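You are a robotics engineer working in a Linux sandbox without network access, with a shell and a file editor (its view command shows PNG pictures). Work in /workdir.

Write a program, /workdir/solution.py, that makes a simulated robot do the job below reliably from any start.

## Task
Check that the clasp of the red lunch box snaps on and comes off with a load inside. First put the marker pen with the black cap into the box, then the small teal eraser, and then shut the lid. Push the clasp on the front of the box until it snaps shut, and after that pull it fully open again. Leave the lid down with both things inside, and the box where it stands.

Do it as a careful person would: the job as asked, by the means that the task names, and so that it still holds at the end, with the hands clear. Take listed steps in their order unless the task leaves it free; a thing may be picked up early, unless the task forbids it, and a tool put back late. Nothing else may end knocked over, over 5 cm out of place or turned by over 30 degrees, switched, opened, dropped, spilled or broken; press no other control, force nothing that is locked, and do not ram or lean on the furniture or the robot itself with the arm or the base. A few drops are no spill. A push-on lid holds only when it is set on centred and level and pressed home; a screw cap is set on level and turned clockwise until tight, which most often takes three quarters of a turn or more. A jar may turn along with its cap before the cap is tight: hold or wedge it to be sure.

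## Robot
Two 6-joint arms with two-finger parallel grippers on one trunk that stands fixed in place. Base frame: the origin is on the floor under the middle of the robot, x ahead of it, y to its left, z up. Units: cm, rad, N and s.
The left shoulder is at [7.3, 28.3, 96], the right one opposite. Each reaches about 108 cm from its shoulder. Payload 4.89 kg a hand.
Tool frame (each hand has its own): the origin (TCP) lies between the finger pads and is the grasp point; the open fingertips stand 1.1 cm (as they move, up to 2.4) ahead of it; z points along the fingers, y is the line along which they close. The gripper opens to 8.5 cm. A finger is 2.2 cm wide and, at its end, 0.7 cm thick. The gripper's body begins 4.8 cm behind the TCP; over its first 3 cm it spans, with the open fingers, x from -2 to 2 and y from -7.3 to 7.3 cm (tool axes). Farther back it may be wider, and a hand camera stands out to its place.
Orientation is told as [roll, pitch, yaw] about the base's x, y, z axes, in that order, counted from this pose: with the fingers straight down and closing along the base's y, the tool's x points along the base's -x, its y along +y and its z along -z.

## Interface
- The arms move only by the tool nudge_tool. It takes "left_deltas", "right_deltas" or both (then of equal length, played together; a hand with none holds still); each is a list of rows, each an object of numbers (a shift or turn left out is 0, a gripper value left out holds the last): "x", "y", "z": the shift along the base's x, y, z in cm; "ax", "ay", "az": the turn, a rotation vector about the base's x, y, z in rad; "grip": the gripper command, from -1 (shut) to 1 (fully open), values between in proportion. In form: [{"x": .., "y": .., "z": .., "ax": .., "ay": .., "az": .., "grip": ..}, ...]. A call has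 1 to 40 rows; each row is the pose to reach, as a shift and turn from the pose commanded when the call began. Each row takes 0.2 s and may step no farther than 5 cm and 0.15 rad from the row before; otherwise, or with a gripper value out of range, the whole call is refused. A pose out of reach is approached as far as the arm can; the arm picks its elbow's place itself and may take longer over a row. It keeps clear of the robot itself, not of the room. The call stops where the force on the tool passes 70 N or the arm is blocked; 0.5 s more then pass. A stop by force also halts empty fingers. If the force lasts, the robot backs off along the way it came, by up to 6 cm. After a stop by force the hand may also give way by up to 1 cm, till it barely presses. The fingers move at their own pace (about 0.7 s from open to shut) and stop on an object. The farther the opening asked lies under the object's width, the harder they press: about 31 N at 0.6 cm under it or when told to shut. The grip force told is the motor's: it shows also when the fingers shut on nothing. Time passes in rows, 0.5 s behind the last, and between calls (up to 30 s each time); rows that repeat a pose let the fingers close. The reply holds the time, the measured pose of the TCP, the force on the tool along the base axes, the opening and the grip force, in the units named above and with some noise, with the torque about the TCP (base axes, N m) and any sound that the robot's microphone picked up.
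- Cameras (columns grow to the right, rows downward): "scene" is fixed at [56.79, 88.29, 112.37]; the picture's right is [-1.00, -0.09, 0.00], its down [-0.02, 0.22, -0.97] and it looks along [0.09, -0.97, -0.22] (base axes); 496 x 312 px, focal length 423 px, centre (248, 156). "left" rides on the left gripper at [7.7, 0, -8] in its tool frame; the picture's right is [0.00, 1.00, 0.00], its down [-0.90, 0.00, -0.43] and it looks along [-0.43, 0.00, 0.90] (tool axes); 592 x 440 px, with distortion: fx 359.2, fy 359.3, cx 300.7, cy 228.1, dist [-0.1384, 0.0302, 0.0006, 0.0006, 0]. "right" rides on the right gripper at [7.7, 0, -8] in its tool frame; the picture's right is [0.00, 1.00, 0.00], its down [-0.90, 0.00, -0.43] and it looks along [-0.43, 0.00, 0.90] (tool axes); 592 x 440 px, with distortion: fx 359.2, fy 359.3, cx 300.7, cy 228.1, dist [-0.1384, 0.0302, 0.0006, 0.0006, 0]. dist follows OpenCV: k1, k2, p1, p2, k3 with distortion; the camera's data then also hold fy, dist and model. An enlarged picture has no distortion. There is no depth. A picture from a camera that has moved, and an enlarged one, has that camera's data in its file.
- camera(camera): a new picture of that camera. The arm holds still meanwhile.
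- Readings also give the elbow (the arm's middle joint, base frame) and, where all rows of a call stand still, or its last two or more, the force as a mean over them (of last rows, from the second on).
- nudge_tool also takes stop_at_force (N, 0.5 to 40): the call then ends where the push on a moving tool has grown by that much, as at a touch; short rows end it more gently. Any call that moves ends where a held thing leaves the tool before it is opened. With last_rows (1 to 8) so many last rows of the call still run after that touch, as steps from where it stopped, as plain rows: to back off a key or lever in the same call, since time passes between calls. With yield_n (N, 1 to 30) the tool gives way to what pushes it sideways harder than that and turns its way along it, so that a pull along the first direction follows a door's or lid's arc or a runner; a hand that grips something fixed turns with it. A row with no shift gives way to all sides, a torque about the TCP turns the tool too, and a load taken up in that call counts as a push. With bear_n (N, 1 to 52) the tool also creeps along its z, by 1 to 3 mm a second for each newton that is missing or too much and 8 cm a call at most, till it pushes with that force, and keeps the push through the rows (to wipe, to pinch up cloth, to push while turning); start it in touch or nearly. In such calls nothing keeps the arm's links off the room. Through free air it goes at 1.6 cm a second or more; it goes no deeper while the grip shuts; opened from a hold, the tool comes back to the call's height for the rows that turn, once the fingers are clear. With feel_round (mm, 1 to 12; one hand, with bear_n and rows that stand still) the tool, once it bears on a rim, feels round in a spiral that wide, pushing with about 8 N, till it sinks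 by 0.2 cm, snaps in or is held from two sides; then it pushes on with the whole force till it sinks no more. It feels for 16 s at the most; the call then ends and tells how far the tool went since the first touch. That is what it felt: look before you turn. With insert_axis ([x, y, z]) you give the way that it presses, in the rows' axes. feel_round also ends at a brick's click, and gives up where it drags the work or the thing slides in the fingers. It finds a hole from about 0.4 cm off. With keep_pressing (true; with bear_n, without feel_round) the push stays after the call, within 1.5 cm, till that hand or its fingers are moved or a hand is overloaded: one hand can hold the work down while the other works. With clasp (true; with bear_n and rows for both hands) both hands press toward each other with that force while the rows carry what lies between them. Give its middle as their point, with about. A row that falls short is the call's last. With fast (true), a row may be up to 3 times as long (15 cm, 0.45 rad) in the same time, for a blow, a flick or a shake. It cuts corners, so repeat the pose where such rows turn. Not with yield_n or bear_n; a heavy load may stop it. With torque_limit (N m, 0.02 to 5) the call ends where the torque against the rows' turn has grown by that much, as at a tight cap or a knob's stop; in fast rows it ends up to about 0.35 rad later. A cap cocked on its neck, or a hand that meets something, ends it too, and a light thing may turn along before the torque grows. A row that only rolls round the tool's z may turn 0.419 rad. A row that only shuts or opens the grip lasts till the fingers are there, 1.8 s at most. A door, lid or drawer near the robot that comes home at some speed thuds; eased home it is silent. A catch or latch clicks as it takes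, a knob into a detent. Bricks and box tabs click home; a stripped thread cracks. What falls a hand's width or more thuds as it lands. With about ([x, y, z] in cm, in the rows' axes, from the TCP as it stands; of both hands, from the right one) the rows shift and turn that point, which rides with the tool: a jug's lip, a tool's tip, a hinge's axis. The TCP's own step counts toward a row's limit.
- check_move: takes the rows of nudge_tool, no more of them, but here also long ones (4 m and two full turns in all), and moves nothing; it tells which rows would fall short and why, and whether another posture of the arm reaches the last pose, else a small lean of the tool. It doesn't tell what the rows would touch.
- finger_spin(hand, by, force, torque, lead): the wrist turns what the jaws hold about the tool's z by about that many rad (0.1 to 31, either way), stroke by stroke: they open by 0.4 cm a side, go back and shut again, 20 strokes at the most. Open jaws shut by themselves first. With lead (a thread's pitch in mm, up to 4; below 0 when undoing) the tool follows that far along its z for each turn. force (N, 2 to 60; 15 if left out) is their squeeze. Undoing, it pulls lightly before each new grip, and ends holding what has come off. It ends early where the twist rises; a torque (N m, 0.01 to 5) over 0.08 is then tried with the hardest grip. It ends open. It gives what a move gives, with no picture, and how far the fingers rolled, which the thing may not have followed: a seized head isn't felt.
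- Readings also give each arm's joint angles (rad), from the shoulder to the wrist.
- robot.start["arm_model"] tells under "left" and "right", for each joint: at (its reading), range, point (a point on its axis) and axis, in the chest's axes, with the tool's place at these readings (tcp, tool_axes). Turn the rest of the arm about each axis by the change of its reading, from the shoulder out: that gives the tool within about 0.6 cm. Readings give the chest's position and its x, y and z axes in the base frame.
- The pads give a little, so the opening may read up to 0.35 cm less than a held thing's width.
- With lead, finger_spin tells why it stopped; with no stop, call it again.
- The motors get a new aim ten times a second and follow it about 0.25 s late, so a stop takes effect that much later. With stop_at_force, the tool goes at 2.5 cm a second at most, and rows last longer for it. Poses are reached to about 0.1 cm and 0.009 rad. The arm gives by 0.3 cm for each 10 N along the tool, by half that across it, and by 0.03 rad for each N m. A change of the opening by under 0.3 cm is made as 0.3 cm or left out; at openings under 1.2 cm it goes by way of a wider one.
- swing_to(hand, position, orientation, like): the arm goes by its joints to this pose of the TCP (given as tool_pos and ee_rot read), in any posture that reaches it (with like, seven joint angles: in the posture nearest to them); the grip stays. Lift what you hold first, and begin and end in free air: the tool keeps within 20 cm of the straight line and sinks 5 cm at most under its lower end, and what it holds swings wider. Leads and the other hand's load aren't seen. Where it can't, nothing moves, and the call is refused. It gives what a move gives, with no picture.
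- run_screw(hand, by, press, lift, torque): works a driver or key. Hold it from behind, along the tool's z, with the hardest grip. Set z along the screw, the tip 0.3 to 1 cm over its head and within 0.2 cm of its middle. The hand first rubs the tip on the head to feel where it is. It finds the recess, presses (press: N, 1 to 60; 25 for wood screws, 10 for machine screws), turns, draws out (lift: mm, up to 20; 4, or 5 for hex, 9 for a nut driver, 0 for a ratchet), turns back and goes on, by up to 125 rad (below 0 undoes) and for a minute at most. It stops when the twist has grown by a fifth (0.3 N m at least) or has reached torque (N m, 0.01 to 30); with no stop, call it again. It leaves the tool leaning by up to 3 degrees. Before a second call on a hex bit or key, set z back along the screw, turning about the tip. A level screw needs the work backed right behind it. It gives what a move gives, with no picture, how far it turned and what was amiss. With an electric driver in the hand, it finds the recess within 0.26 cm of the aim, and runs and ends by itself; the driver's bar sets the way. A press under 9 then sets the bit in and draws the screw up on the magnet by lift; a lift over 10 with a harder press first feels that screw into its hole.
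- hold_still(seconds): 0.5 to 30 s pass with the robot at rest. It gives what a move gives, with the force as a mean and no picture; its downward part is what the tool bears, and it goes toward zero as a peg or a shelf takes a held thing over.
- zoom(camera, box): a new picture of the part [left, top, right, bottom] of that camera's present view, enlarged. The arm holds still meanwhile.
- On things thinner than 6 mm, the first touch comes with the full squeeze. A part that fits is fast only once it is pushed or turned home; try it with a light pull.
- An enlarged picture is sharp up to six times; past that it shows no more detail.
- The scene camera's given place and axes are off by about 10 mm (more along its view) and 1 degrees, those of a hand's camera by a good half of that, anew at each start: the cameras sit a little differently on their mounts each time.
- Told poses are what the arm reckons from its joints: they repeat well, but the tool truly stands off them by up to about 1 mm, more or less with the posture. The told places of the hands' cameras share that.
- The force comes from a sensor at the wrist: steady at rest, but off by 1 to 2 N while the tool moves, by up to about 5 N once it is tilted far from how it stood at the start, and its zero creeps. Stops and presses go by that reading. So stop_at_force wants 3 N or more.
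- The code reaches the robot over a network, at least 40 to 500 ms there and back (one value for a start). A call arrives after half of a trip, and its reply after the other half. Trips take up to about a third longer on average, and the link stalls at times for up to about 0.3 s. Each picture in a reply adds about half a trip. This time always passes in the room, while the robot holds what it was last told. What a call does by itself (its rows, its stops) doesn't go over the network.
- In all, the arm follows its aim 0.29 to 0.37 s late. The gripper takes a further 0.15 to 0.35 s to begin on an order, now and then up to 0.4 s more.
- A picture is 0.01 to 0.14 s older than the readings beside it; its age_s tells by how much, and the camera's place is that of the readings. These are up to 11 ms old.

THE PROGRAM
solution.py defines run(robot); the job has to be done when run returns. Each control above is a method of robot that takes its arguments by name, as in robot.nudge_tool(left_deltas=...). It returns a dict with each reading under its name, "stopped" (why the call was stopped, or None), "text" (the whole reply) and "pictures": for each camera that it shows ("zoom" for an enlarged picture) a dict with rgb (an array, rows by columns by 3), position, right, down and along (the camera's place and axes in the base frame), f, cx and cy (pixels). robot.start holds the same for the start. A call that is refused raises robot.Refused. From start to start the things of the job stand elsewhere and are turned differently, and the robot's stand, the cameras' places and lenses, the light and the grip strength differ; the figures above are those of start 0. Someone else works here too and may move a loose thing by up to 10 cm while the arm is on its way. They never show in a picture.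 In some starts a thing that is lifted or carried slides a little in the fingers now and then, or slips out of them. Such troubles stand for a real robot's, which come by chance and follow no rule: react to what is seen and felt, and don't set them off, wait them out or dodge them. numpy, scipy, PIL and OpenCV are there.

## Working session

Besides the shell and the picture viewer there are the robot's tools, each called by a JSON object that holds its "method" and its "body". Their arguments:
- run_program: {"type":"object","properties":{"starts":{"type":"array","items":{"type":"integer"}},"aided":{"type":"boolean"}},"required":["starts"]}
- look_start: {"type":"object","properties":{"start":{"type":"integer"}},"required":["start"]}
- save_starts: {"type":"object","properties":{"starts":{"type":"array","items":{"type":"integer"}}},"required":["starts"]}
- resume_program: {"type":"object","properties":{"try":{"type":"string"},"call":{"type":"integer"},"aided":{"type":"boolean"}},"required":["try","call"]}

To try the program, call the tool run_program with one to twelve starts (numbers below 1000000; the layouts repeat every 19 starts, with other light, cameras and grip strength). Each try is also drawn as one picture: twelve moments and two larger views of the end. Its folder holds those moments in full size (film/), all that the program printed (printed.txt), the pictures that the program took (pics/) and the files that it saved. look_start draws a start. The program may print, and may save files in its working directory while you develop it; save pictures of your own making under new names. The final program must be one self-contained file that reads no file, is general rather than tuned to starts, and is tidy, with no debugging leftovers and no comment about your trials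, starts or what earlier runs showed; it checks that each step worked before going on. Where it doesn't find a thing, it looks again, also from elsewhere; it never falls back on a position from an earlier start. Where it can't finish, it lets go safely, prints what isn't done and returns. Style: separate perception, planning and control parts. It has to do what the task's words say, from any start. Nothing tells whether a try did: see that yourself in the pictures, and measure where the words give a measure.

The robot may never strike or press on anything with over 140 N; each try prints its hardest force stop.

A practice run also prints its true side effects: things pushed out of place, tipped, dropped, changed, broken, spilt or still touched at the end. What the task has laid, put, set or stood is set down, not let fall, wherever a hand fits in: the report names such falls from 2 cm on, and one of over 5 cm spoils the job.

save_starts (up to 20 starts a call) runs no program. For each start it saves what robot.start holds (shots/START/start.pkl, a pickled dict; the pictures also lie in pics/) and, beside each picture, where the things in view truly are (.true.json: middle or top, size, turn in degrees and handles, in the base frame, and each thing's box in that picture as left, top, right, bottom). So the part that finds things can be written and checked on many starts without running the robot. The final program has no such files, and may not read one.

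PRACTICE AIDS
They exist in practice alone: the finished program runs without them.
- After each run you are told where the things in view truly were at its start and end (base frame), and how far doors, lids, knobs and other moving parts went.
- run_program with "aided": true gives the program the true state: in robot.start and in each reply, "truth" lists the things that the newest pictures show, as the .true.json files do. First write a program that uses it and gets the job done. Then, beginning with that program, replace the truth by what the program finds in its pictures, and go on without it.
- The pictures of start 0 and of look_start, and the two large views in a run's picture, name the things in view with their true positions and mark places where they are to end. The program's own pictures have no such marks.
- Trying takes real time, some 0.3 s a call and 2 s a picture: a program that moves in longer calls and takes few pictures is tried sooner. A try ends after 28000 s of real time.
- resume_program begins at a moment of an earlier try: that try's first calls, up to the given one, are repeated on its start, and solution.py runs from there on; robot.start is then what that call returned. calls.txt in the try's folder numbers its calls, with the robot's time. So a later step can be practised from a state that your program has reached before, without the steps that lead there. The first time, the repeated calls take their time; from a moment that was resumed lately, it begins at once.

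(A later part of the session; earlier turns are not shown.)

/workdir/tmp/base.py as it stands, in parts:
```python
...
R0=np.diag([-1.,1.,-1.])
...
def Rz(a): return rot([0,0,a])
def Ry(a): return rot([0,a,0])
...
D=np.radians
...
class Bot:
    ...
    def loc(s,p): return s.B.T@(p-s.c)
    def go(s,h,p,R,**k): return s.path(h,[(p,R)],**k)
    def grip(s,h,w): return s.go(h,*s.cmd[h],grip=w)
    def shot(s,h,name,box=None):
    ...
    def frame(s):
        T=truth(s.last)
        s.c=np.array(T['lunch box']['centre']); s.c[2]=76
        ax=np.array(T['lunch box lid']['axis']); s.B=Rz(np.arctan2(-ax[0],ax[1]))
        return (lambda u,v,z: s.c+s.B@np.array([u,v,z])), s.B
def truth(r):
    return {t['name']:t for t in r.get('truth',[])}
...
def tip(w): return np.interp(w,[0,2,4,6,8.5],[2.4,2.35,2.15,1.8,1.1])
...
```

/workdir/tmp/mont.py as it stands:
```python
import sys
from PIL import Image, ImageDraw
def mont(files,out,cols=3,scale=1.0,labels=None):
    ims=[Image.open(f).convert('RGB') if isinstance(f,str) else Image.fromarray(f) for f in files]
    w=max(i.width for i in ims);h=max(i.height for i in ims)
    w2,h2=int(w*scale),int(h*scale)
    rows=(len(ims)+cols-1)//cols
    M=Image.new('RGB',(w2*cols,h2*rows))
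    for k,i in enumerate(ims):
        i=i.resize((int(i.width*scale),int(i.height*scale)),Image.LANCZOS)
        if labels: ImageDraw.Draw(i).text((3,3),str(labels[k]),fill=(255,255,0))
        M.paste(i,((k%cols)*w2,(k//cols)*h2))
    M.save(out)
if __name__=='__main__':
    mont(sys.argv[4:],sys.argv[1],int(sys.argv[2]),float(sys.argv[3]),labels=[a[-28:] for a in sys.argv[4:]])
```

View /workdir/tmp/a.png

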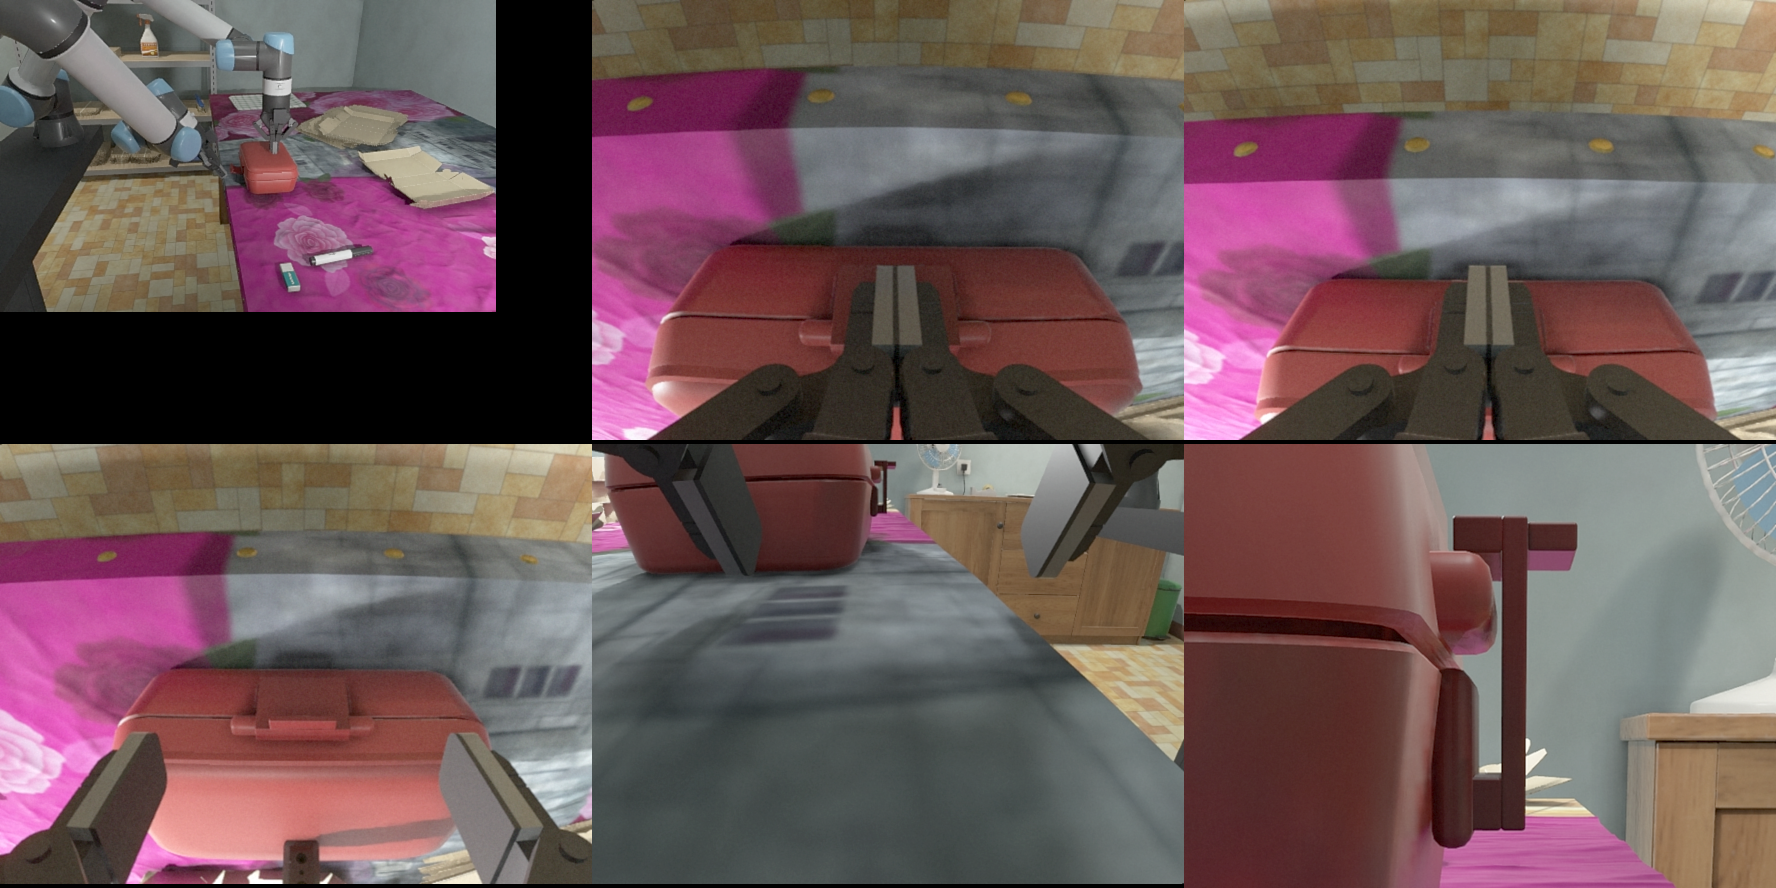

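```bash
cd /workdir; cat runs/006_start4/calls.txt | tr '\n' ';'; cat tmp/base.py > solution.py; cat >> solution.py <<'E'
def run(robot):
    b=Bot(robot); at,B=b.frame()
    # press on the tab and drag outward
    t=D(35); R=B@Ry(-t)@R0
    def low(u,z): return at(u,0,z)-R[:,2]*2.4+R[:,0]*1.1
    H=B@Rz(D(90))@R0
    # side pinch with the pitched tool, corner at the tab
    def corner(u,z,w): return at(u,0,z)-R[:,2]*tip(w)+R[:,0]*1.1
    b.go('right',corner(-10,5.8,0),R)
    b.go('right',corner(-7.5,5.8,0),R,stop_at_force=4,step=0.3)
    p=b.cmd['right'][0]; cu=b.loc(p+R[:,2]*2.4-R[:,0]*1.1); print('corner',cu)
    b.go('right',corner(-10,5.8,0),R)
    b.grip('right',5.5)
    b.go('right',corner(-7.85,5.8,3),R,step=0.5,hold=1)
    b.shot('right','l1')
    r=b.grip('right',0); print(r['right_grasp_force'])
    b.shot('right','l2')
    p=b.cmd['right'][0]
    for k in range(1,14):
        r=b.go('right',p+B@np.array([-0.93,0,-0.37])*0.15*k,R,hold=2)
        print('   L',b.last['left_wrist_force'])
        if truth(r)['lunch box clasp']['now']>10 or r['right_grip_width']<1: break
    b.shot('right','l3')
E
```

```text
1 3.5 s nudge_tool;2 5.1 s nudge_tool;3 11.1 s nudge_tool;4 13.3 s nudge_tool;5 14.7 s nudge_tool;6 16.9 s nudge_tool;7 18.0 s nudge_tool;8 19.6 s nudge_tool;9 22.6 s nudge_tool;10 26.1 s nudge_tool;11 28.3 s nudge_tool;12 28.4 s camera;13 32.8 s nudge_tool;14 34.1 s nudge_tool;15 35.5 s nudge_tool;16 36.9 s nudge_tool;17 38.3 s nudge_tool;18 39.7 s nudge_tool;19 41.1 s nudge_tool;20 42.5 s nudge_tool;21 42.6 s camera;22 44.7 s nudge_tool;23 44.8 s camera;24 46.9 s nudge_tool;25 47.0 s camera;26 49.4 s nudge_tool;27 51.5 s nudge_tool;28 53.5 s nudge_tool;29 54.9 s nudge_tool;30 55.0 s camera;31 55.4 s zoom;
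```

{"method": "resume_program", "body": {"try": "006_start4", "call": 23, "aided": true}}

```text
start 4: the program ran to its end; ended at 68 s after 17 calls; force stops 0; side effects: lunch box lid is still touched; lunch box clasp is still touched; lunch box clasp does not stay where it was left; picture: runs/007_start4/film.png
truly, at the start (base frame, cm): marker pen middle [78.4, -22.1, 76.9], turned 8.0 degrees; lunch box middle [70.0, 15.0, 78.1], turned -90.0 degrees; eraser middle [66.6, -26.2, 76.6], turned 91.0 degrees; lunch box lid middle [81.2, 15.0, 87.0], turned to 105.0 degrees (shut 0.0, open 105.0); lunch box clasp middle [61.3, 15.0, 78.8], turned to 70.1 degrees (shut 0.0, open 80.0)
truly, at the end (base frame, cm): marker pen middle [78.4, -22.1, 76.9], turned 8.0 degrees; lunch box middle [70.4, 15.0, 78.2], turned -90.0 degrees; eraser middle [66.6, -26.2, 76.6], turned 91.0 degrees; lunch box lid middle [70.1, 15.0, 82.7], turned to -0.0 degrees (shut 0.0, open 105.0); lunch box clasp middle [62.3, 15.0, 80.1], turned to 14.7 degrees (shut 0.0, open 80.0); near lid side flap middle [101.7, 14.0, 77.4], turned to 31.9 degrees (shut 90.0, open 0.0); near back hook tab middle [103.3, 6.1, 77.6], turned to 62.0 degrees (shut 90.0, open 0.0); near lid corner tab middle [100.0, 34.2, 76.1], turned to 0.0 degrees (shut 90.0, open 0.0); near front hook tab middle [96.4, 42.8, 79.0], turned to 36.0 degrees (shut 90.0, open 0.0); tuck flap middle [95.2, 43.4, 76.1], turned to 0.0 degrees (shut 90.0, open 0.0); near lid corner tab middle [103.4, 34.5, 76.2], turned to 0.0 degrees (shut 90.0, open 0.0); tuck flap middle [97.1, 42.8, 76.2], turned to 0.0 degrees (shut 90.0, open 0.0); near lid corner tab middle [104.3, 34.9, 76.3], turned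 to 0.0 degrees (shut 90.0, open 0.0); front wall middle [104.2, 35.8, 78.0], turned to 13.0 degrees (shut 90.0, open 0.0); near lid corner tab middle [103.7, 36.0, 76.4], turned to 0.0 degrees (shut 90.0, open 0.0); front wall middle [98.3, 43.1, 77.2], turned to -0.1 degrees (shut 90.0, open 0.0)
truly, parts that move: lunch box lid turns from 0 (shut) to 105 (open) degrees: 105 at the start, -0 to 105 on the way, -0 at the end; lunch box clasp turns from 0 (shut) to 80 (open) degrees: 70.1 at the start, -0 to 70.3 on the way, 14.7 at the end; near lid side flap turns from 90 (shut) to 0 (open) degrees: 31.9 at the start, 31.9 to 31.9 on the way, 31.9 at the end; near back hook tab turns from 90 (shut) to 0 (open) degrees: 62 at the start, 62 to 62 on the way, 62 at the end; near end wall turns from 90 (shut) to 0 (open) degrees: 38 at the start, 38 to 38 on the way, 38 at the end; near lid corner tab turns from 90 (shut) to 0 (open) degrees: 0 at the start, 0 to 0 on the way, 0 at the end; tuck flap turns from 90 (shut) to 0 (open) degrees: 34 at the start, 0 to 34 on the way, 0 at the end; front wall turns from 90 (shut) to 0 (open) degrees: 13 at the start, -0.1 to 13 on the way, 13 at the end
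75   0.05   7.19] F [-1.2, -0.9, -0.4] M [0.18, -0.09, 0.08] w 0.0 t 48.3
     box [70.4, 15.0, 78.2] -90.0 0 lid -0.0 clasp -0.0 ["stopped in row 7 (right hand): the force on the tool changed by as much as was asked; the commanded pose now lies on the row's line, as far along as t"]
corner [-8.4723493   0.05        5.85496917]
r err [-0.04  0.01 -0.01] at [-12.32   0.01   7.13] F [0.4, -1.0, -0.7] M [0.16, -0.03, 0.04] w 0.0 t 49.4
     box [70.4, 15.0, 78.2] -90.0 0 lid -0.0 clasp 0.0 []
r err [-0.   -0.01 -0.06] at [-12.28  -0.01   7.08] F [0.4, -1.3, -0.4] M [0.16, -0.01, 0.04] w 5.53 t 51.2
     box [70.4, 15.0, 78.2] -90.0 0 lid -0.0 clasp 0.0 []
r err [ 0.01 -0.05 -0.03] at [-10.03  -0.05   6.98] F [0.1, -1.1, -0.5] M [0.14, -0.05, 0.06] w 5.53 t 53.2
     box [70.4, 15.0, 78.2] -90.0 0 lid -0.0 clasp 0.0 []
r err [-0.13 -0.03  0.07] at [-10.17  -0.03   7.08] F [-3.4, -1.2, 1.5] M [0.16, -0.03, -0.03] w 2.99 t 55.8
     box [70.4, 15.0, 78.2] -90.0 0 lid -0.0 clasp 0.0 []
42.6
r err [ 0.01 -0.03  0.11] at [-10.17  -0.03   7.07] F [2.1, -0.3, 2.1] M [0.13, -0.09, 0.01] w 2.99 t 57.5
     box [70.4, 15.0, 78.2] -90.0 0 lid -0.0 clasp 0.1 []
   L [0.7, 0.6, 44.9]
r err [ 0.14 -0.03  0.16] at [-10.18  -0.03   7.06] F [4.2, 0.5, 4.1] M [-0.1, -0.16, -0.2] w 2.99 t 58.9
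     box [70.4, 15.0, 78.2] -90.0 0 lid -0.0 clasp 0.1 []
   L [0.6, 0.3, 44.9]
r err [ 0.26 -0.03  0.21] at [-10.2   -0.03   7.06] F [7.2, -0.7, 3.2] M [0.38, -0.17, 0.34] w 2.99 t 60.3
     box [70.4, 15.0, 78.2] -90.0 0 lid -0.0 clasp 0.2 []
   L [0.3, 0.6, 45.2]
r err [ 0.39 -0.03  0.26] at [-10.21  -0.03   7.05] F [9.0, -0.2, 4.6] M [0.12, -0.22, 0.0] w 2.99 t 61.7
     box [70.4, 15.0, 78.2] -90.0 0 lid -0.0 clasp 0.2 []
   L [0.0, 0.7, 45.3]
r err [ 0.53 -0.04  0.32] at [-10.21  -0.04   7.05] F [13.8, 0.7, 4.3] M [-0.12, -0.33, -0.11] w 2.99 t 63.1
     box [70.4, 15.0, 78.2] -90.0 0 lid -0.0 clasp 0.3 []
   L [-0.1, 0.6, 45.3]
r err [ 0.64 -0.05  0.36] at [-10.24  -0.05   7.04] F [16.7, 2.8, 5.8] M [0.04, -0.36, 0.0] w 2.99 t 64.5
     box [70.4, 15.0, 78.2] -90.0 0 lid -0.0 clasp 0.4 []
   L [-0.5, 0.3, 45.5]
r err [ 0.74 -0.05  0.42] at [-10.28  -0.05   7.04] F [19.8, 3.6, 5.7] M [-0.05, -0.44, -0.04] w 2.99 t 65.9
     box [70.4, 15.0, 78.2] -90.0 0 lid -0.0 clasp 0.6 []
   L [-0.8, 0.5, 45.7]
r err [ 0.19 -0.05  0.09] at [-10.97  -0.05   6.66] F [4.4, 0.5, 2.5] M [0.12, -0.27, 0.15] w 2.99 t 67.3
     box [70.4, 15.0, 78.2] -90.0 0 lid -0.0 clasp 14.6 []
   L [-0.5, 0.6, 45.1]
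```

```bash
cd /workdir; d=$(ls -d runs/* | tail -1); echo $d; cut -c1-200 $d/printed.txt | head -30; cd $d; python3 ../../tmp/mont.py ../../tmp/a.png 3 1 l1.png l2.png l3.png
```

```text
runs/007_start4
r err [ 0.06 -0.02  0.01] at [-12.22  -0.02   7.15] F [0.5, -1.0, -0.8] M [0.14, -0.01, 0.03] w 0.0 t 46.1
     box [70.4, 15.0, 78.2] -90.0 0 lid -0.0 clasp 0.0 []
r err [-0.97  0.05  0.05] at [-10.75   0.05   7.19] F [-1.2, -0.9, -0.4] M [0.18, -0.09, 0.08] w 0.0 t 48.3
     box [70.4, 15.0, 78.2] -90.0 0 lid -0.0 clasp -0.0 ["stopped in row 7 (right hand): the force on the tool changed by as much as was asked; the commanded pose now lies on the row's line, as far al
corner [-8.4723493   0.05        5.85496917]
r err [-0.04  0.01 -0.01] at [-12.32   0.01   7.13] F [0.4, -1.0, -0.7] M [0.16, -0.03, 0.04] w 0.0 t 49.4
     box [70.4, 15.0, 78.2] -90.0 0 lid -0.0 clasp 0.0 []
r err [-0.   -0.01 -0.06] at [-12.28  -0.01   7.08] F [0.4, -1.3, -0.4] M [0.16, -0.01, 0.04] w 5.53 t 51.2
     box [70.4, 15.0, 78.2] -90.0 0 lid -0.0 clasp 0.0 []
r err [ 0.01 -0.05 -0.03] at [-10.03  -0.05   6.98] F [0.1, -1.1, -0.5] M [0.14, -0.05, 0.06] w 5.53 t 53.2
     box [70.4, 15.0, 78.2] -90.0 0 lid -0.0 clasp 0.0 []
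r err [-0.13 -0.03  0.07] at [-10.17  -0.03   7.08] F [-3.4, -1.2, 1.5] M [0.16, -0.03, -0.03] w 2.99 t 55.8
     box [70.4, 15.0, 78.2] -90.0 0 lid -0.0 clasp 0.0 []
42.6
r err [ 0.01 -0.03  0.11] at [-10.17  -0.03   7.07] F [2.1, -0.3, 2.1] M [0.13, -0.09, 0.01] w 2.99 t 57.5
     box [70.4, 15.0, 78.2] -90.0 0 lid -0.0 clasp 0.1 []
   L [0.7, 0.6, 44.9]
r err [ 0.14 -0.03  0.16] at [-10.18  -0.03   7.06] F [4.2, 0.5, 4.1] M [-0.1, -0.16, -0.2] w 2.99 t 58.9
     box [70.4, 15.0, 78.2] -90.0 0 lid -0.0 clasp 0.1 []
   L [0.6, 0.3, 44.9]
r err [ 0.26 -0.03  0.21] at [-10.2   -0.03   7.06] F [7.2, -0.7, 3.2] M [0.38, -0.17, 0.34] w 2.99 t 60.3
     box [70.4, 15.0, 78.2] -90.0 0 lid -0.0 clasp 0.2 []
   L [0.3, 0.6, 45.2]
r err [ 0.39 -0.03  0.26] at [-10.21  -0.03   7.05] F [9.0, -0.2, 4.6] M [0.12, -0.22, 0.0] w 2.99 t 61.7
     box [70.4, 15.0, 78.2] -90.0 0 lid -0.0 clasp 0.2 []
   L [0.0, 0.7, 45.3]
r err [ 0.53 -0.04  0.32] at [-10.21  -0.04   7.05] F [13.8, 0.7, 4.3] M [-0.12, -0.33, -0.11] w 2.99 t 63.1
     box [70.4, 15.0, 78.2] -90.0 0 lid -0.0 clasp 0.3 []
   L [-0.1, 0.6, 45.3]
r err [ 0.64 -0.05  0.36] at [-10.24  -0.05   7.04] F [16.7, 2.8, 5.8] M [0.04, -0.36, 0.0] w 2.99 t 64.5
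```

View /workdir/tmp/a.png

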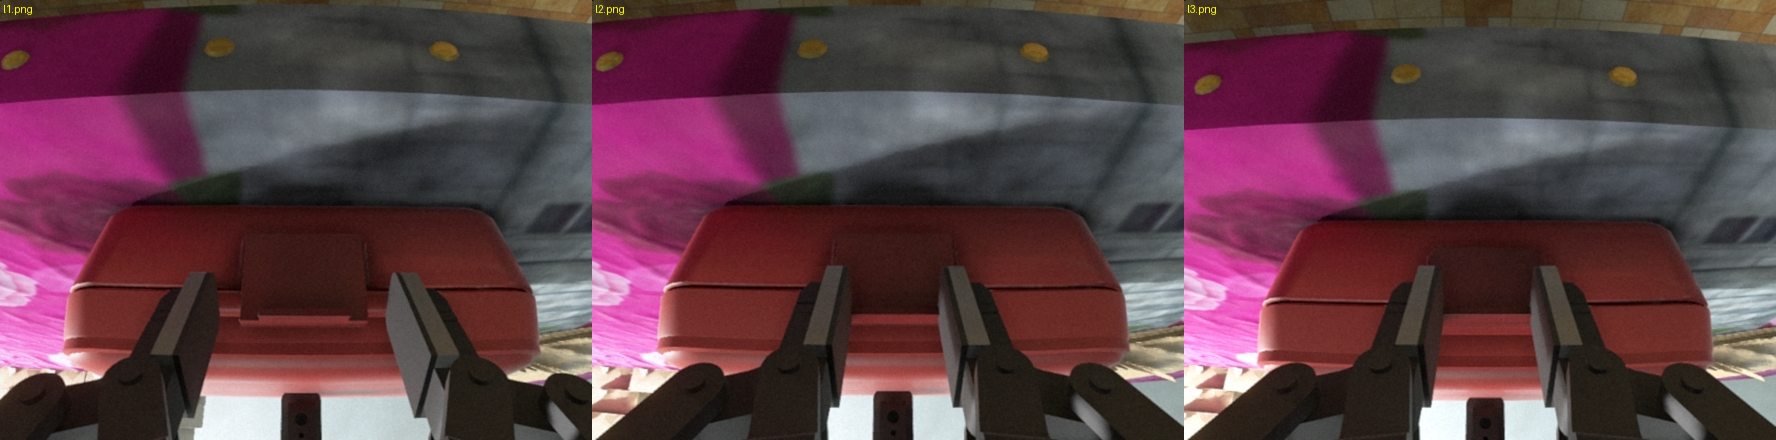

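```bash
cd /workdir; cat tmp/base.py > solution.py; cat >> solution.py <<'E'
def view(aim,yaw,pitch,dist):
    R=Rz(yaw)@Ry(-pitch)@R0
    d=np.array([-0.28,0,0.96])
    return np.array(aim)-R@(np.array([7.7,0,-8])+d*dist),R
def run(robot):
    b=Bot(robot); at,B=b.frame(); T=truth(robot.start)
    pickle.dump(robot.start,open('start.pkl','wb'))
    b.go('right',np.array([40,-40,112]),R0)
    for h,aim,s in (('left',[74,22,76],1),('right',[74,-14,76],-1)):
        for k,(yaw,pitch) in enumerate(((-1.2,0),(0,0.35),(1.2,0))):
            b.go(h,*view(aim,yaw*s,pitch,40),hold=1)
            b.shot(h,f'c_{h}{k}')
        if h=='left':
            b.go(h,at(-4,0,28),B@R0,hold=1); b.shot(h,'box')
            b.go(h,np.array([40,45,112]),R0)
    for n in ('marker pen','eraser'):
        c=np.array(T[n]['centre']); y=(D(T[n]['yaw'])+np.pi/2)%np.pi-np.pi/2
        if n=='eraser' and c[1]>-3: continue
        b.go('right',c+[-3,0,22],Rz(y)@R0,grip=4.4)
        b.go('right',c+[0,0,11],Rz(y)@R0,hold=1); b.shot('right',n[:3])
        b.go('right',c+[-3,0,22],Rz(y)@R0)
E
```

```text
(no output)
```

{"method": "run_program", "body": {"starts": [0,1,2,3,5,6,8,9,14,16,17,18], "aided": true}}

```text
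start 0: the program ran to its end; ended at 45 s after 24 calls; force stops 0; side effects: none; picture: runs/008_start0/film.png
truly, at the start (base frame, cm): marker pen middle [83.6, -9.1, 76.9], turned 56.0 degrees; lunch box middle [76.1, 21.5, 78.1], turned -100.0 degrees; eraser middle [68.1, -13.6, 76.6], turned 170.0 degrees; lunch box lid middle [87.1, 19.5, 87.0], turned to 105.0 degrees (shut 0.0, open 105.0); lunch box clasp middle [67.5, 23.1, 78.8], turned to 70.1 degrees (shut 0.0, open 80.0)
truly, at the end (base frame, cm): marker pen middle [83.6, -9.1, 76.9], turned 56.0 degrees; lunch box middle [76.1, 21.5, 78.1], turned -100.0 degrees; eraser middle [68.1, -13.6, 76.6], turned 170.0 degrees; lunch box lid middle [87.1, 19.5, 87.0], turned to 105.0 degrees (shut 0.0, open 105.0); lunch box clasp middle [67.5, 23.1, 78.8], turned to 70.1 degrees (shut 0.0, open 80.0); charging plug middle [80.8, -33.7, 76.4], turned -154.0 degrees
truly, parts that move: lunch box lid turns from 0 (shut) to 105 (open) degrees: 105 at the start, 105 to 105 on the way, 105 at the end; lunch box clasp turns from 0 (shut) to 80 (open) degrees: 70.1 at the start, 70.1 to 70.1 on the way, 70.1 at the end; near lid corner tab turns from 90 (shut) to 0 (open) degrees: 41.9 at the start, 41.9 to 41.9 on the way, 41.9 at the end; near lid side flap turns from 90 (shut) to 0 (open) degrees: 31.9 at the start, 31.9 to 31.9 on the way, 31.9 at the end; near back hook tab turns from 90 (shut) to 0 (open) degrees: 62 at the start, 62 to 62 on the way, 62 at the end; near lid corner tab turns from 90 (shut) to 0 (open) degrees: 0 at the start, 0 to 0 on the way, 0 at the end; near lid corner tab turns from 90 (shut) to 0 (open) degrees: 41.9 at the start, 41.9 to 41.9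 on the way, 41.9 at the end; near end wall turns from 90 (shut) to 0 (open) degrees: 38 at the start, 38 to 38 on the way, 38 at the end
r err [ 0.    0.03 -0.03] at [-24.4  -66.98  35.97] F [0.0, -0.1, 0.0] M [0.0, 0.01, -0.01] w 8.5 t 2.4
     box [76.1, 21.5, 78.1] -100.0 0 lid 105.0 clasp 70.1 []
l err [ 0.03 -0.05 -0.01] at [-3.96  3.05 30.39] F [0.0, -0.4, 0.0] M [0.04, 0.01, -0.01] w 8.5 t 5.4
     box [76.1, 21.5, 78.1] -100.0 0 lid 105.0 clasp 70.1 []
l err [-0.04  0.    0.01] at [-15.68  -2.37  27.37] F [-0.1, 1.2, 0.2] M [-0.14, 0.01, -0.05] w 8.5 t 9.0
     box [76.1, 21.5, 78.1] -100.0 0 lid 105.0 clasp 70.1 []
l err [-0.    0.01 -0.05] at [-2.82 -3.31 30.35] F [-0.5, 0.0, -0.1] M [-0.01, -0.06, 0.0] w 8.5 t 12.5
     box [76.1, 21.5, 78.1] -100.0 0 lid 105.0 clasp 70.1 []
l err [ 0.04 -0.01 -0.02] at [-3.95 -0.   27.98] F [0.1, -0.4, 0.2] M [0.04, 0.0, 0.02] w 8.5 t 16.3
     box [76.1, 21.5, 78.1] -100.0 0 lid 105.0 clasp 70.1 []
l err [-0.05 -0.03 -0.03] at [-39.8   16.55  35.97] F [-0.4, -0.2, -0.2] M [0.05, -0.04, -0.02] w 8.5 t 19.9
     box [76.1, 21.5, 78.1] -100.0 0 lid 105.0 clasp 70.1 []
r err [-0.04  0.03  0.01] at [  3.64 -38.71  30.41] F [0.5, 0.0, -0.1] M [-0.03, 0.06, 0.0] w 8.5 t 23.2
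     box [76.1, 21.5, 78.1] -100.0 0 lid 105.0 clasp 70.1 []
r err [-0.02 -0.07  0.07] at [ -9.14 -37.84  27.43] F [0.0, -0.5, 0.9] M [0.06, 0.03, 0.03] w 8.5 t 26.8
     box [76.1, 21.5, 78.1] -100.0 0 lid 105.0 clasp 70.1 []
r err [-0.06 -0.   -0.03] at [  2.45 -32.33  30.37] F [0.6, 0.2, 0.1] M [-0.05, 0.09, 0.0] w 8.5 t 30.3
     box [76.1, 21.5, 78.1] -100.0 0 lid 105.0 clasp 70.1 []
r err [-0.04  0.02 -0.01] at [  9.91 -29.27  22.89] F [-0.1, -0.1, 0.2] M [0.0, -0.01, 0.0] w 4.44 t 35.1
     box [76.1, 21.5, 78.1] -100.0 0 lid 105.0 clasp 70.1 []
r err [ 0.01  0.02 -0.01] at [ 12.91 -28.72  11.89] F [0.4, 0.2, 0.3] M [-0.04, 0.06, 0.0] w 4.44 t 36.8
     box [76.1, 21.5, 78.1] -100.0 0 lid 105.0 clasp 70.1 []
r err [-0.02  0.02  0.  ] at [  9.93 -29.27  22.9 ] F [0.3, -0.1, -0.4] M [0.0, 0.04, -0.01] w 4.44 t 38.8
     box [76.1, 21.5, 78.1] -100.0 0 lid 105.0 clasp 70.1 []
r err [0.01 0.   0.02] at [ -4.47 -36.51  22.62] F [0.7, -0.4, -0.3] M [0.06, 0.1, 0.0] w 4.44 t 41.5
     box [76.1, 21.5, 78.1] -100.0 0 lid 105.0 clasp 70.1 []
r err [0.02 0.03 0.05] at [ -1.51 -35.93  11.65] F [0.5, -0.1, -0.3] M [0.0, 0.07, 0.01] w 4.44 t 43.1
     box [76.1, 21.5, 78.1] -100.0 0 lid 105.0 clasp 70.1 []
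r err [-0.01 -0.03  0.02] at [ -4.48 -36.54  22.62] F [0.8, -0.1, -0.2] M [0.0, 0.12, -0.02] w 4.44 t 45.1
     box [76.1, 21.5, 78.1] -100.0 0 lid 105.0 clasp 70.1 []

start 1: the program ran to its end; ended at 41 s after 24 calls; force stops 0; side effects: none; picture: runs/008_start1/film.png
truly, at the start (base frame, cm): marker pen middle [82.9, -7.2, 76.9], turned -109.0 degrees; lunch box middle [73.3, 21.6, 78.1], turned -99.0 degrees; eraser middle [69.0, -23.0, 76.6], turned 64.0 degrees; lunch box lid middle [84.4, 19.9, 87.0], turned to 105.0 degrees (shut 0.0, open 105.0); lunch box clasp middle [64.7, 22.9, 78.8], turned to 70.1 degrees (shut 0.0, open 80.0)
truly, at the end (base frame, cm): marker pen middle [82.9, -7.2, 76.9], turned -109.0 degrees; lunch box middle [73.3, 21.6, 78.1], turned -99.0 degrees; eraser middle [69.0, -23.0, 76.6], turned 64.0 degrees; lunch box lid middle [84.4, 19.9, 87.0], turned to 105.0 degrees (shut 0.0, open 105.0); lunch box clasp middle [64.7, 22.9, 78.8], turned to 70.1 degrees (shut 0.0, open 80.0); charging plug middle [85.8, -33.7, 76.4], turned -154.0 degrees
truly, parts that move: lunch box lid turns from 0 (shut) to 105 (open) degrees: 105 at the start, 105 to 105 on the way, 105 at the end; lunch box clasp turns from 0 (shut) to 80 (open) degrees: 70.1 at the start, 70.1 to 70.1 on the way, 70.1 at the end; near lid side flap turns from 90 (shut) to 0 (open) degrees: 31.9 at the start, 31.9 to 31.9 on the way, 31.9 at the end; near lid corner tab turns from 90 (shut) to 0 (open) degrees: 41.9 at the start, 41.9 to 41.9 on the way, 41.9 at the end; near front hook tab turns from 90 (shut) to 0 (open) degrees: 20 at the start, 20 to 20 on the way, 20 at the end; near end wall turns from 90 (shut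) to 0 (open) degrees: 38 at the start, 38 to 38 on the way, 38 at the end; near back hook tab turns from 90 (shut) to 0 (open) degrees: 62 at the start, 62 to 62 on the way, 62 at the end; front wall turns from 90 (shut) to 0 (open) degrees: 52 at the start, 52 to 52 on the way, 52 at the end
r err [-0.03  0.07 -0.02] at [-23.74 -65.83  35.98] F [0.2, -0.2, 0.7] M [0.01, 0.03, 0.0] w 8.52 t 2.2
     box [73.3, 21.6, 78.1] -99.0 0 lid 105.0 clasp 70.1 []
l err [-0.03 -0.01 -0.06] at [-1.14  3.52 30.34] F [-0.9, 0.4, -0.1] M [-0.07, -0.12, 0.0] w 8.52 t 5.1
     box [73.3, 21.6, 78.1] -99.0 0 lid 105.0 clasp 70.1 []
l err [-0.05  0.01 -0.04] at [-12.97  -1.55  27.32] F [1.0, -0.7, 0.6] M [0.1, 0.14, 0.06] w 8.52 t 8.4
     box [73.3, 21.6, 78.1] -99.0 0 lid 105.0 clasp 70.1 []
l err [-0.01 -0.01 -0.01] at [-0.14 -2.92 30.39] F [-0.6, 0.5, -0.1] M [-0.08, -0.07, 0.01] w 8.52 t 11.7
     box [73.3, 21.6, 78.1] -99.0 0 lid 105.0 clasp 70.1 []
l err [-0.03  0.03 -0.01] at [-4.03  0.03 27.99] F [0.1, -0.6, 0.5] M [0.09, 0.01, 0.02] w 8.52 t 15.1
     box [73.3, 21.6, 78.1] -99.0 0 lid 105.0 clasp 70.1 []
l err [-0.04  0.03 -0.01] at [-36.47  18.17  35.99] F [0.5, -0.2, 0.1] M [0.04, 0.09, 0.01] w 8.52 t 18.1
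     box [73.3, 21.6, 78.1] -99.0 0 lid 105.0 clasp 70.1 []
r err [0.01 0.08 0.01] at [  5.26 -38.43  30.41] F [-0.3, -0.3, 0.1] M [0.03, -0.06, 0.0] w 8.52 t 21.2
     box [73.3, 21.6, 78.1] -99.0 0 lid 105.0 clasp 70.1 []
r err [ 0.01  0.01 -0.01] at [ -7.52 -37.14  27.35] F [0.1, 0.2, 0.3] M [-0.04, 0.02, -0.01] w 8.52 t 24.5
     box [73.3, 21.6, 78.1] -99.0 0 lid 105.0 clasp 70.1 []
r err [-0.01  0.01 -0.02] at [  4.27 -32.05  30.38] F [-0.4, -0.2, -0.2] M [0.01, -0.06, 0.02] w 8.52 t 27.9
     box [73.3, 21.6, 78.1] -99.0 0 lid 105.0 clasp 70.1 []
r err [-0.01  0.02  0.02] at [ 10.83 -27.47  22.92] F [-0.5, -0.1, 0.2] M [-0.01, -0.08, 0.01] w 4.45 t 32.7
     box [73.3, 21.6, 78.1] -99.0 0 lid 105.0 clasp 70.1 []
r err [ 0.    0.07 -0.01] at [ 13.8  -26.97  11.89] F [-0.1, 0.0, 1.1] M [-0.02, -0.02, 0.01] w 4.45 t 34.3
     box [73.3, 21.6, 78.1] -99.0 0 lid 105.0 clasp 70.1 []
r err [-0.02  0.04  0.01] at [ 10.81 -27.45  22.91] F [0.1, 0.0, 0.2] M [-0.01, 0.02, 0.01] w 4.45 t 35.9
     box [73.3, 21.6, 78.1] -99.0 0 lid 105.0 clasp 70.1 []
r err [-0.01  0.    0.  ] at [ -0.55 -45.19  22.6 ] F [-0.1, 0.4, 0.3] M [-0.08, -0.01, 0.01] w 4.45 t 37.9
     box [73.3, 21.6, 78.1] -99.0 0 lid 105.0 clasp 70.1 []
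r err [0.04 0.01 0.02] at [  2.47 -44.72  11.62] F [0.0, -0.2, 0.5] M [0.02, 0.01, 0.01] w 4.45 t 39.4
     box [73.3, 21.6, 78.1] -99.0 0 lid 105.0 clasp 70.1 []
r err [-0.03  0.   -0.08] at [ -0.57 -45.19  22.52] F [0.1, -0.3, -0.1] M [0.06, 0.01, 0.0] w 4.45 t 41.1
     box [73.3, 21.6, 78.1] -99.0 0 lid 105.0 clasp 70.1 []

start 2: the program ran to its end; ended at 44 s after 24 calls; force stops 0; side effects: none; picture: runs/008_start2/film.png
truly, at the start (base frame, cm): marker pen middle [79.9, -10.8, 76.9], turned 158.0 degrees; lunch box middle [75.9, 33.1, 78.1], turned -86.0 degrees; eraser middle [68.2, -9.2, 76.6], turned -24.0 degrees; lunch box lid middle [87.0, 34.0, 87.0], turned to 105.0 degrees (shut 0.0, open 105.0); lunch box clasp middle [67.2, 32.4, 78.8], turned to 70.1 degrees (shut 0.0, open 80.0)
truly, at the end (base frame, cm): marker pen middle [79.9, -10.8, 76.9], turned 158.0 degrees; lunch box middle [75.9, 33.1, 78.1], turned -86.0 degrees; eraser middle [68.2, -9.2, 76.6], turned -24.0 degrees; lunch box lid middle [87.0, 34.0, 87.0], turned to 105.0 degrees (shut 0.0, open 105.0); lunch box clasp middle [67.2, 32.4, 78.8], turned to 70.1 degrees (shut 0.0, open 80.0)
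truly, parts that move: lunch box lid turns from 0 (shut) to 105 (open) degrees: 105 at the start, 105 to 105 on the way, 105 at the end; lunch box clasp turns from 0 (shut) to 80 (open) degrees: 70.1 at the start, 70.1 to 70.1 on the way, 70.1 at the end; near lid corner tab turns from 90 (shut) to 0 (open) degrees: 41.9 at the start, 41.9 to 41.9 on the way, 41.9 at the end; near lid side flap turns from 90 (shut) to 0 (open) degrees: 31.9 at the start, 31.9 to 31.9 on the way, 31.9 at the end; near lid corner tab turns from 90 (shut) to 0 (open) degrees: 41.9 at the start, 41.9 to 41.9 on the way, 41.9 at the end; near front hook tab turns from 90 (shut) to 0 (open) degrees: 36 at the start, 20 to 36 on the way, 20 at the end; near lid corner tab turns from 90 (shut) to 0 (open) degrees: 0 at the start, 0 to 0 on the way, 0 at the end; near end wall turns from 90 (shut) to 0 (open) degrees: 38 at the start, 38 to 38 on the way, 38 at the end
r err [-0.06  0.02 -0.01] at [-41.67 -69.98  35.99] F [-0.1, 0.3, -0.1] M [-0.03, 0.0, 0.0] w 8.52 t 2.7
     box [75.9, 33.1, 78.1] -86.0 0 lid 105.0 clasp 70.1 []
l err [ 0.02 -0.03  0.01] at [-3.77 -7.59 30.41] F [0.1, -0.2, 1.1] M [-0.01, -0.03, -0.01] w 8.52 t 5.9
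     box [75.9, 33.1, 78.1] -86.0 0 lid 105.0 clasp 70.1 []
l err [ 0.05 -0.02  0.02] at [-16.4   -9.84  27.38] F [0.1, 0.2, 0.9] M [-0.03, 0.05, 0.0] w 8.52 t 9.7
     box [75.9, 33.1, 78.1] -86.0 0 lid 105.0 clasp 70.1 []
l err [-0.01  0.01  0.02] at [ -4.31 -14.05  30.42] F [0.0, -0.8, 1.5] M [0.08, -0.01, 0.01] w 8.52 t 13.5
     box [75.9, 33.1, 78.1] -86.0 0 lid 105.0 clasp 70.1 []
l err [0.03 0.02 0.03] at [-3.97  0.02 28.03] F [-0.8, -0.8, 0.8] M [0.1, -0.13, 0.03] w 8.52 t 17.2
     box [75.9, 33.1, 78.1] -86.0 0 lid 105.0 clasp 70.1 []
l err [ 0.04 -0.04  0.  ] at [-34.8   14.68  36.  ] F [-0.1, -0.4, 1.6] M [0.06, -0.01, 0.0] w 8.52 t 20.6
     box [75.9, 33.1, 78.1] -86.0 0 lid 105.0 clasp 70.1 []
r err [ 0.02  0.04 -0.08] at [ -7.15 -49.91  30.32] F [-0.2, -0.6, 0.0] M [0.09, -0.03, -0.01] w 8.52 t 24.0
     box [75.9, 33.1, 78.1] -86.0 0 lid 105.0 clasp 70.1 []
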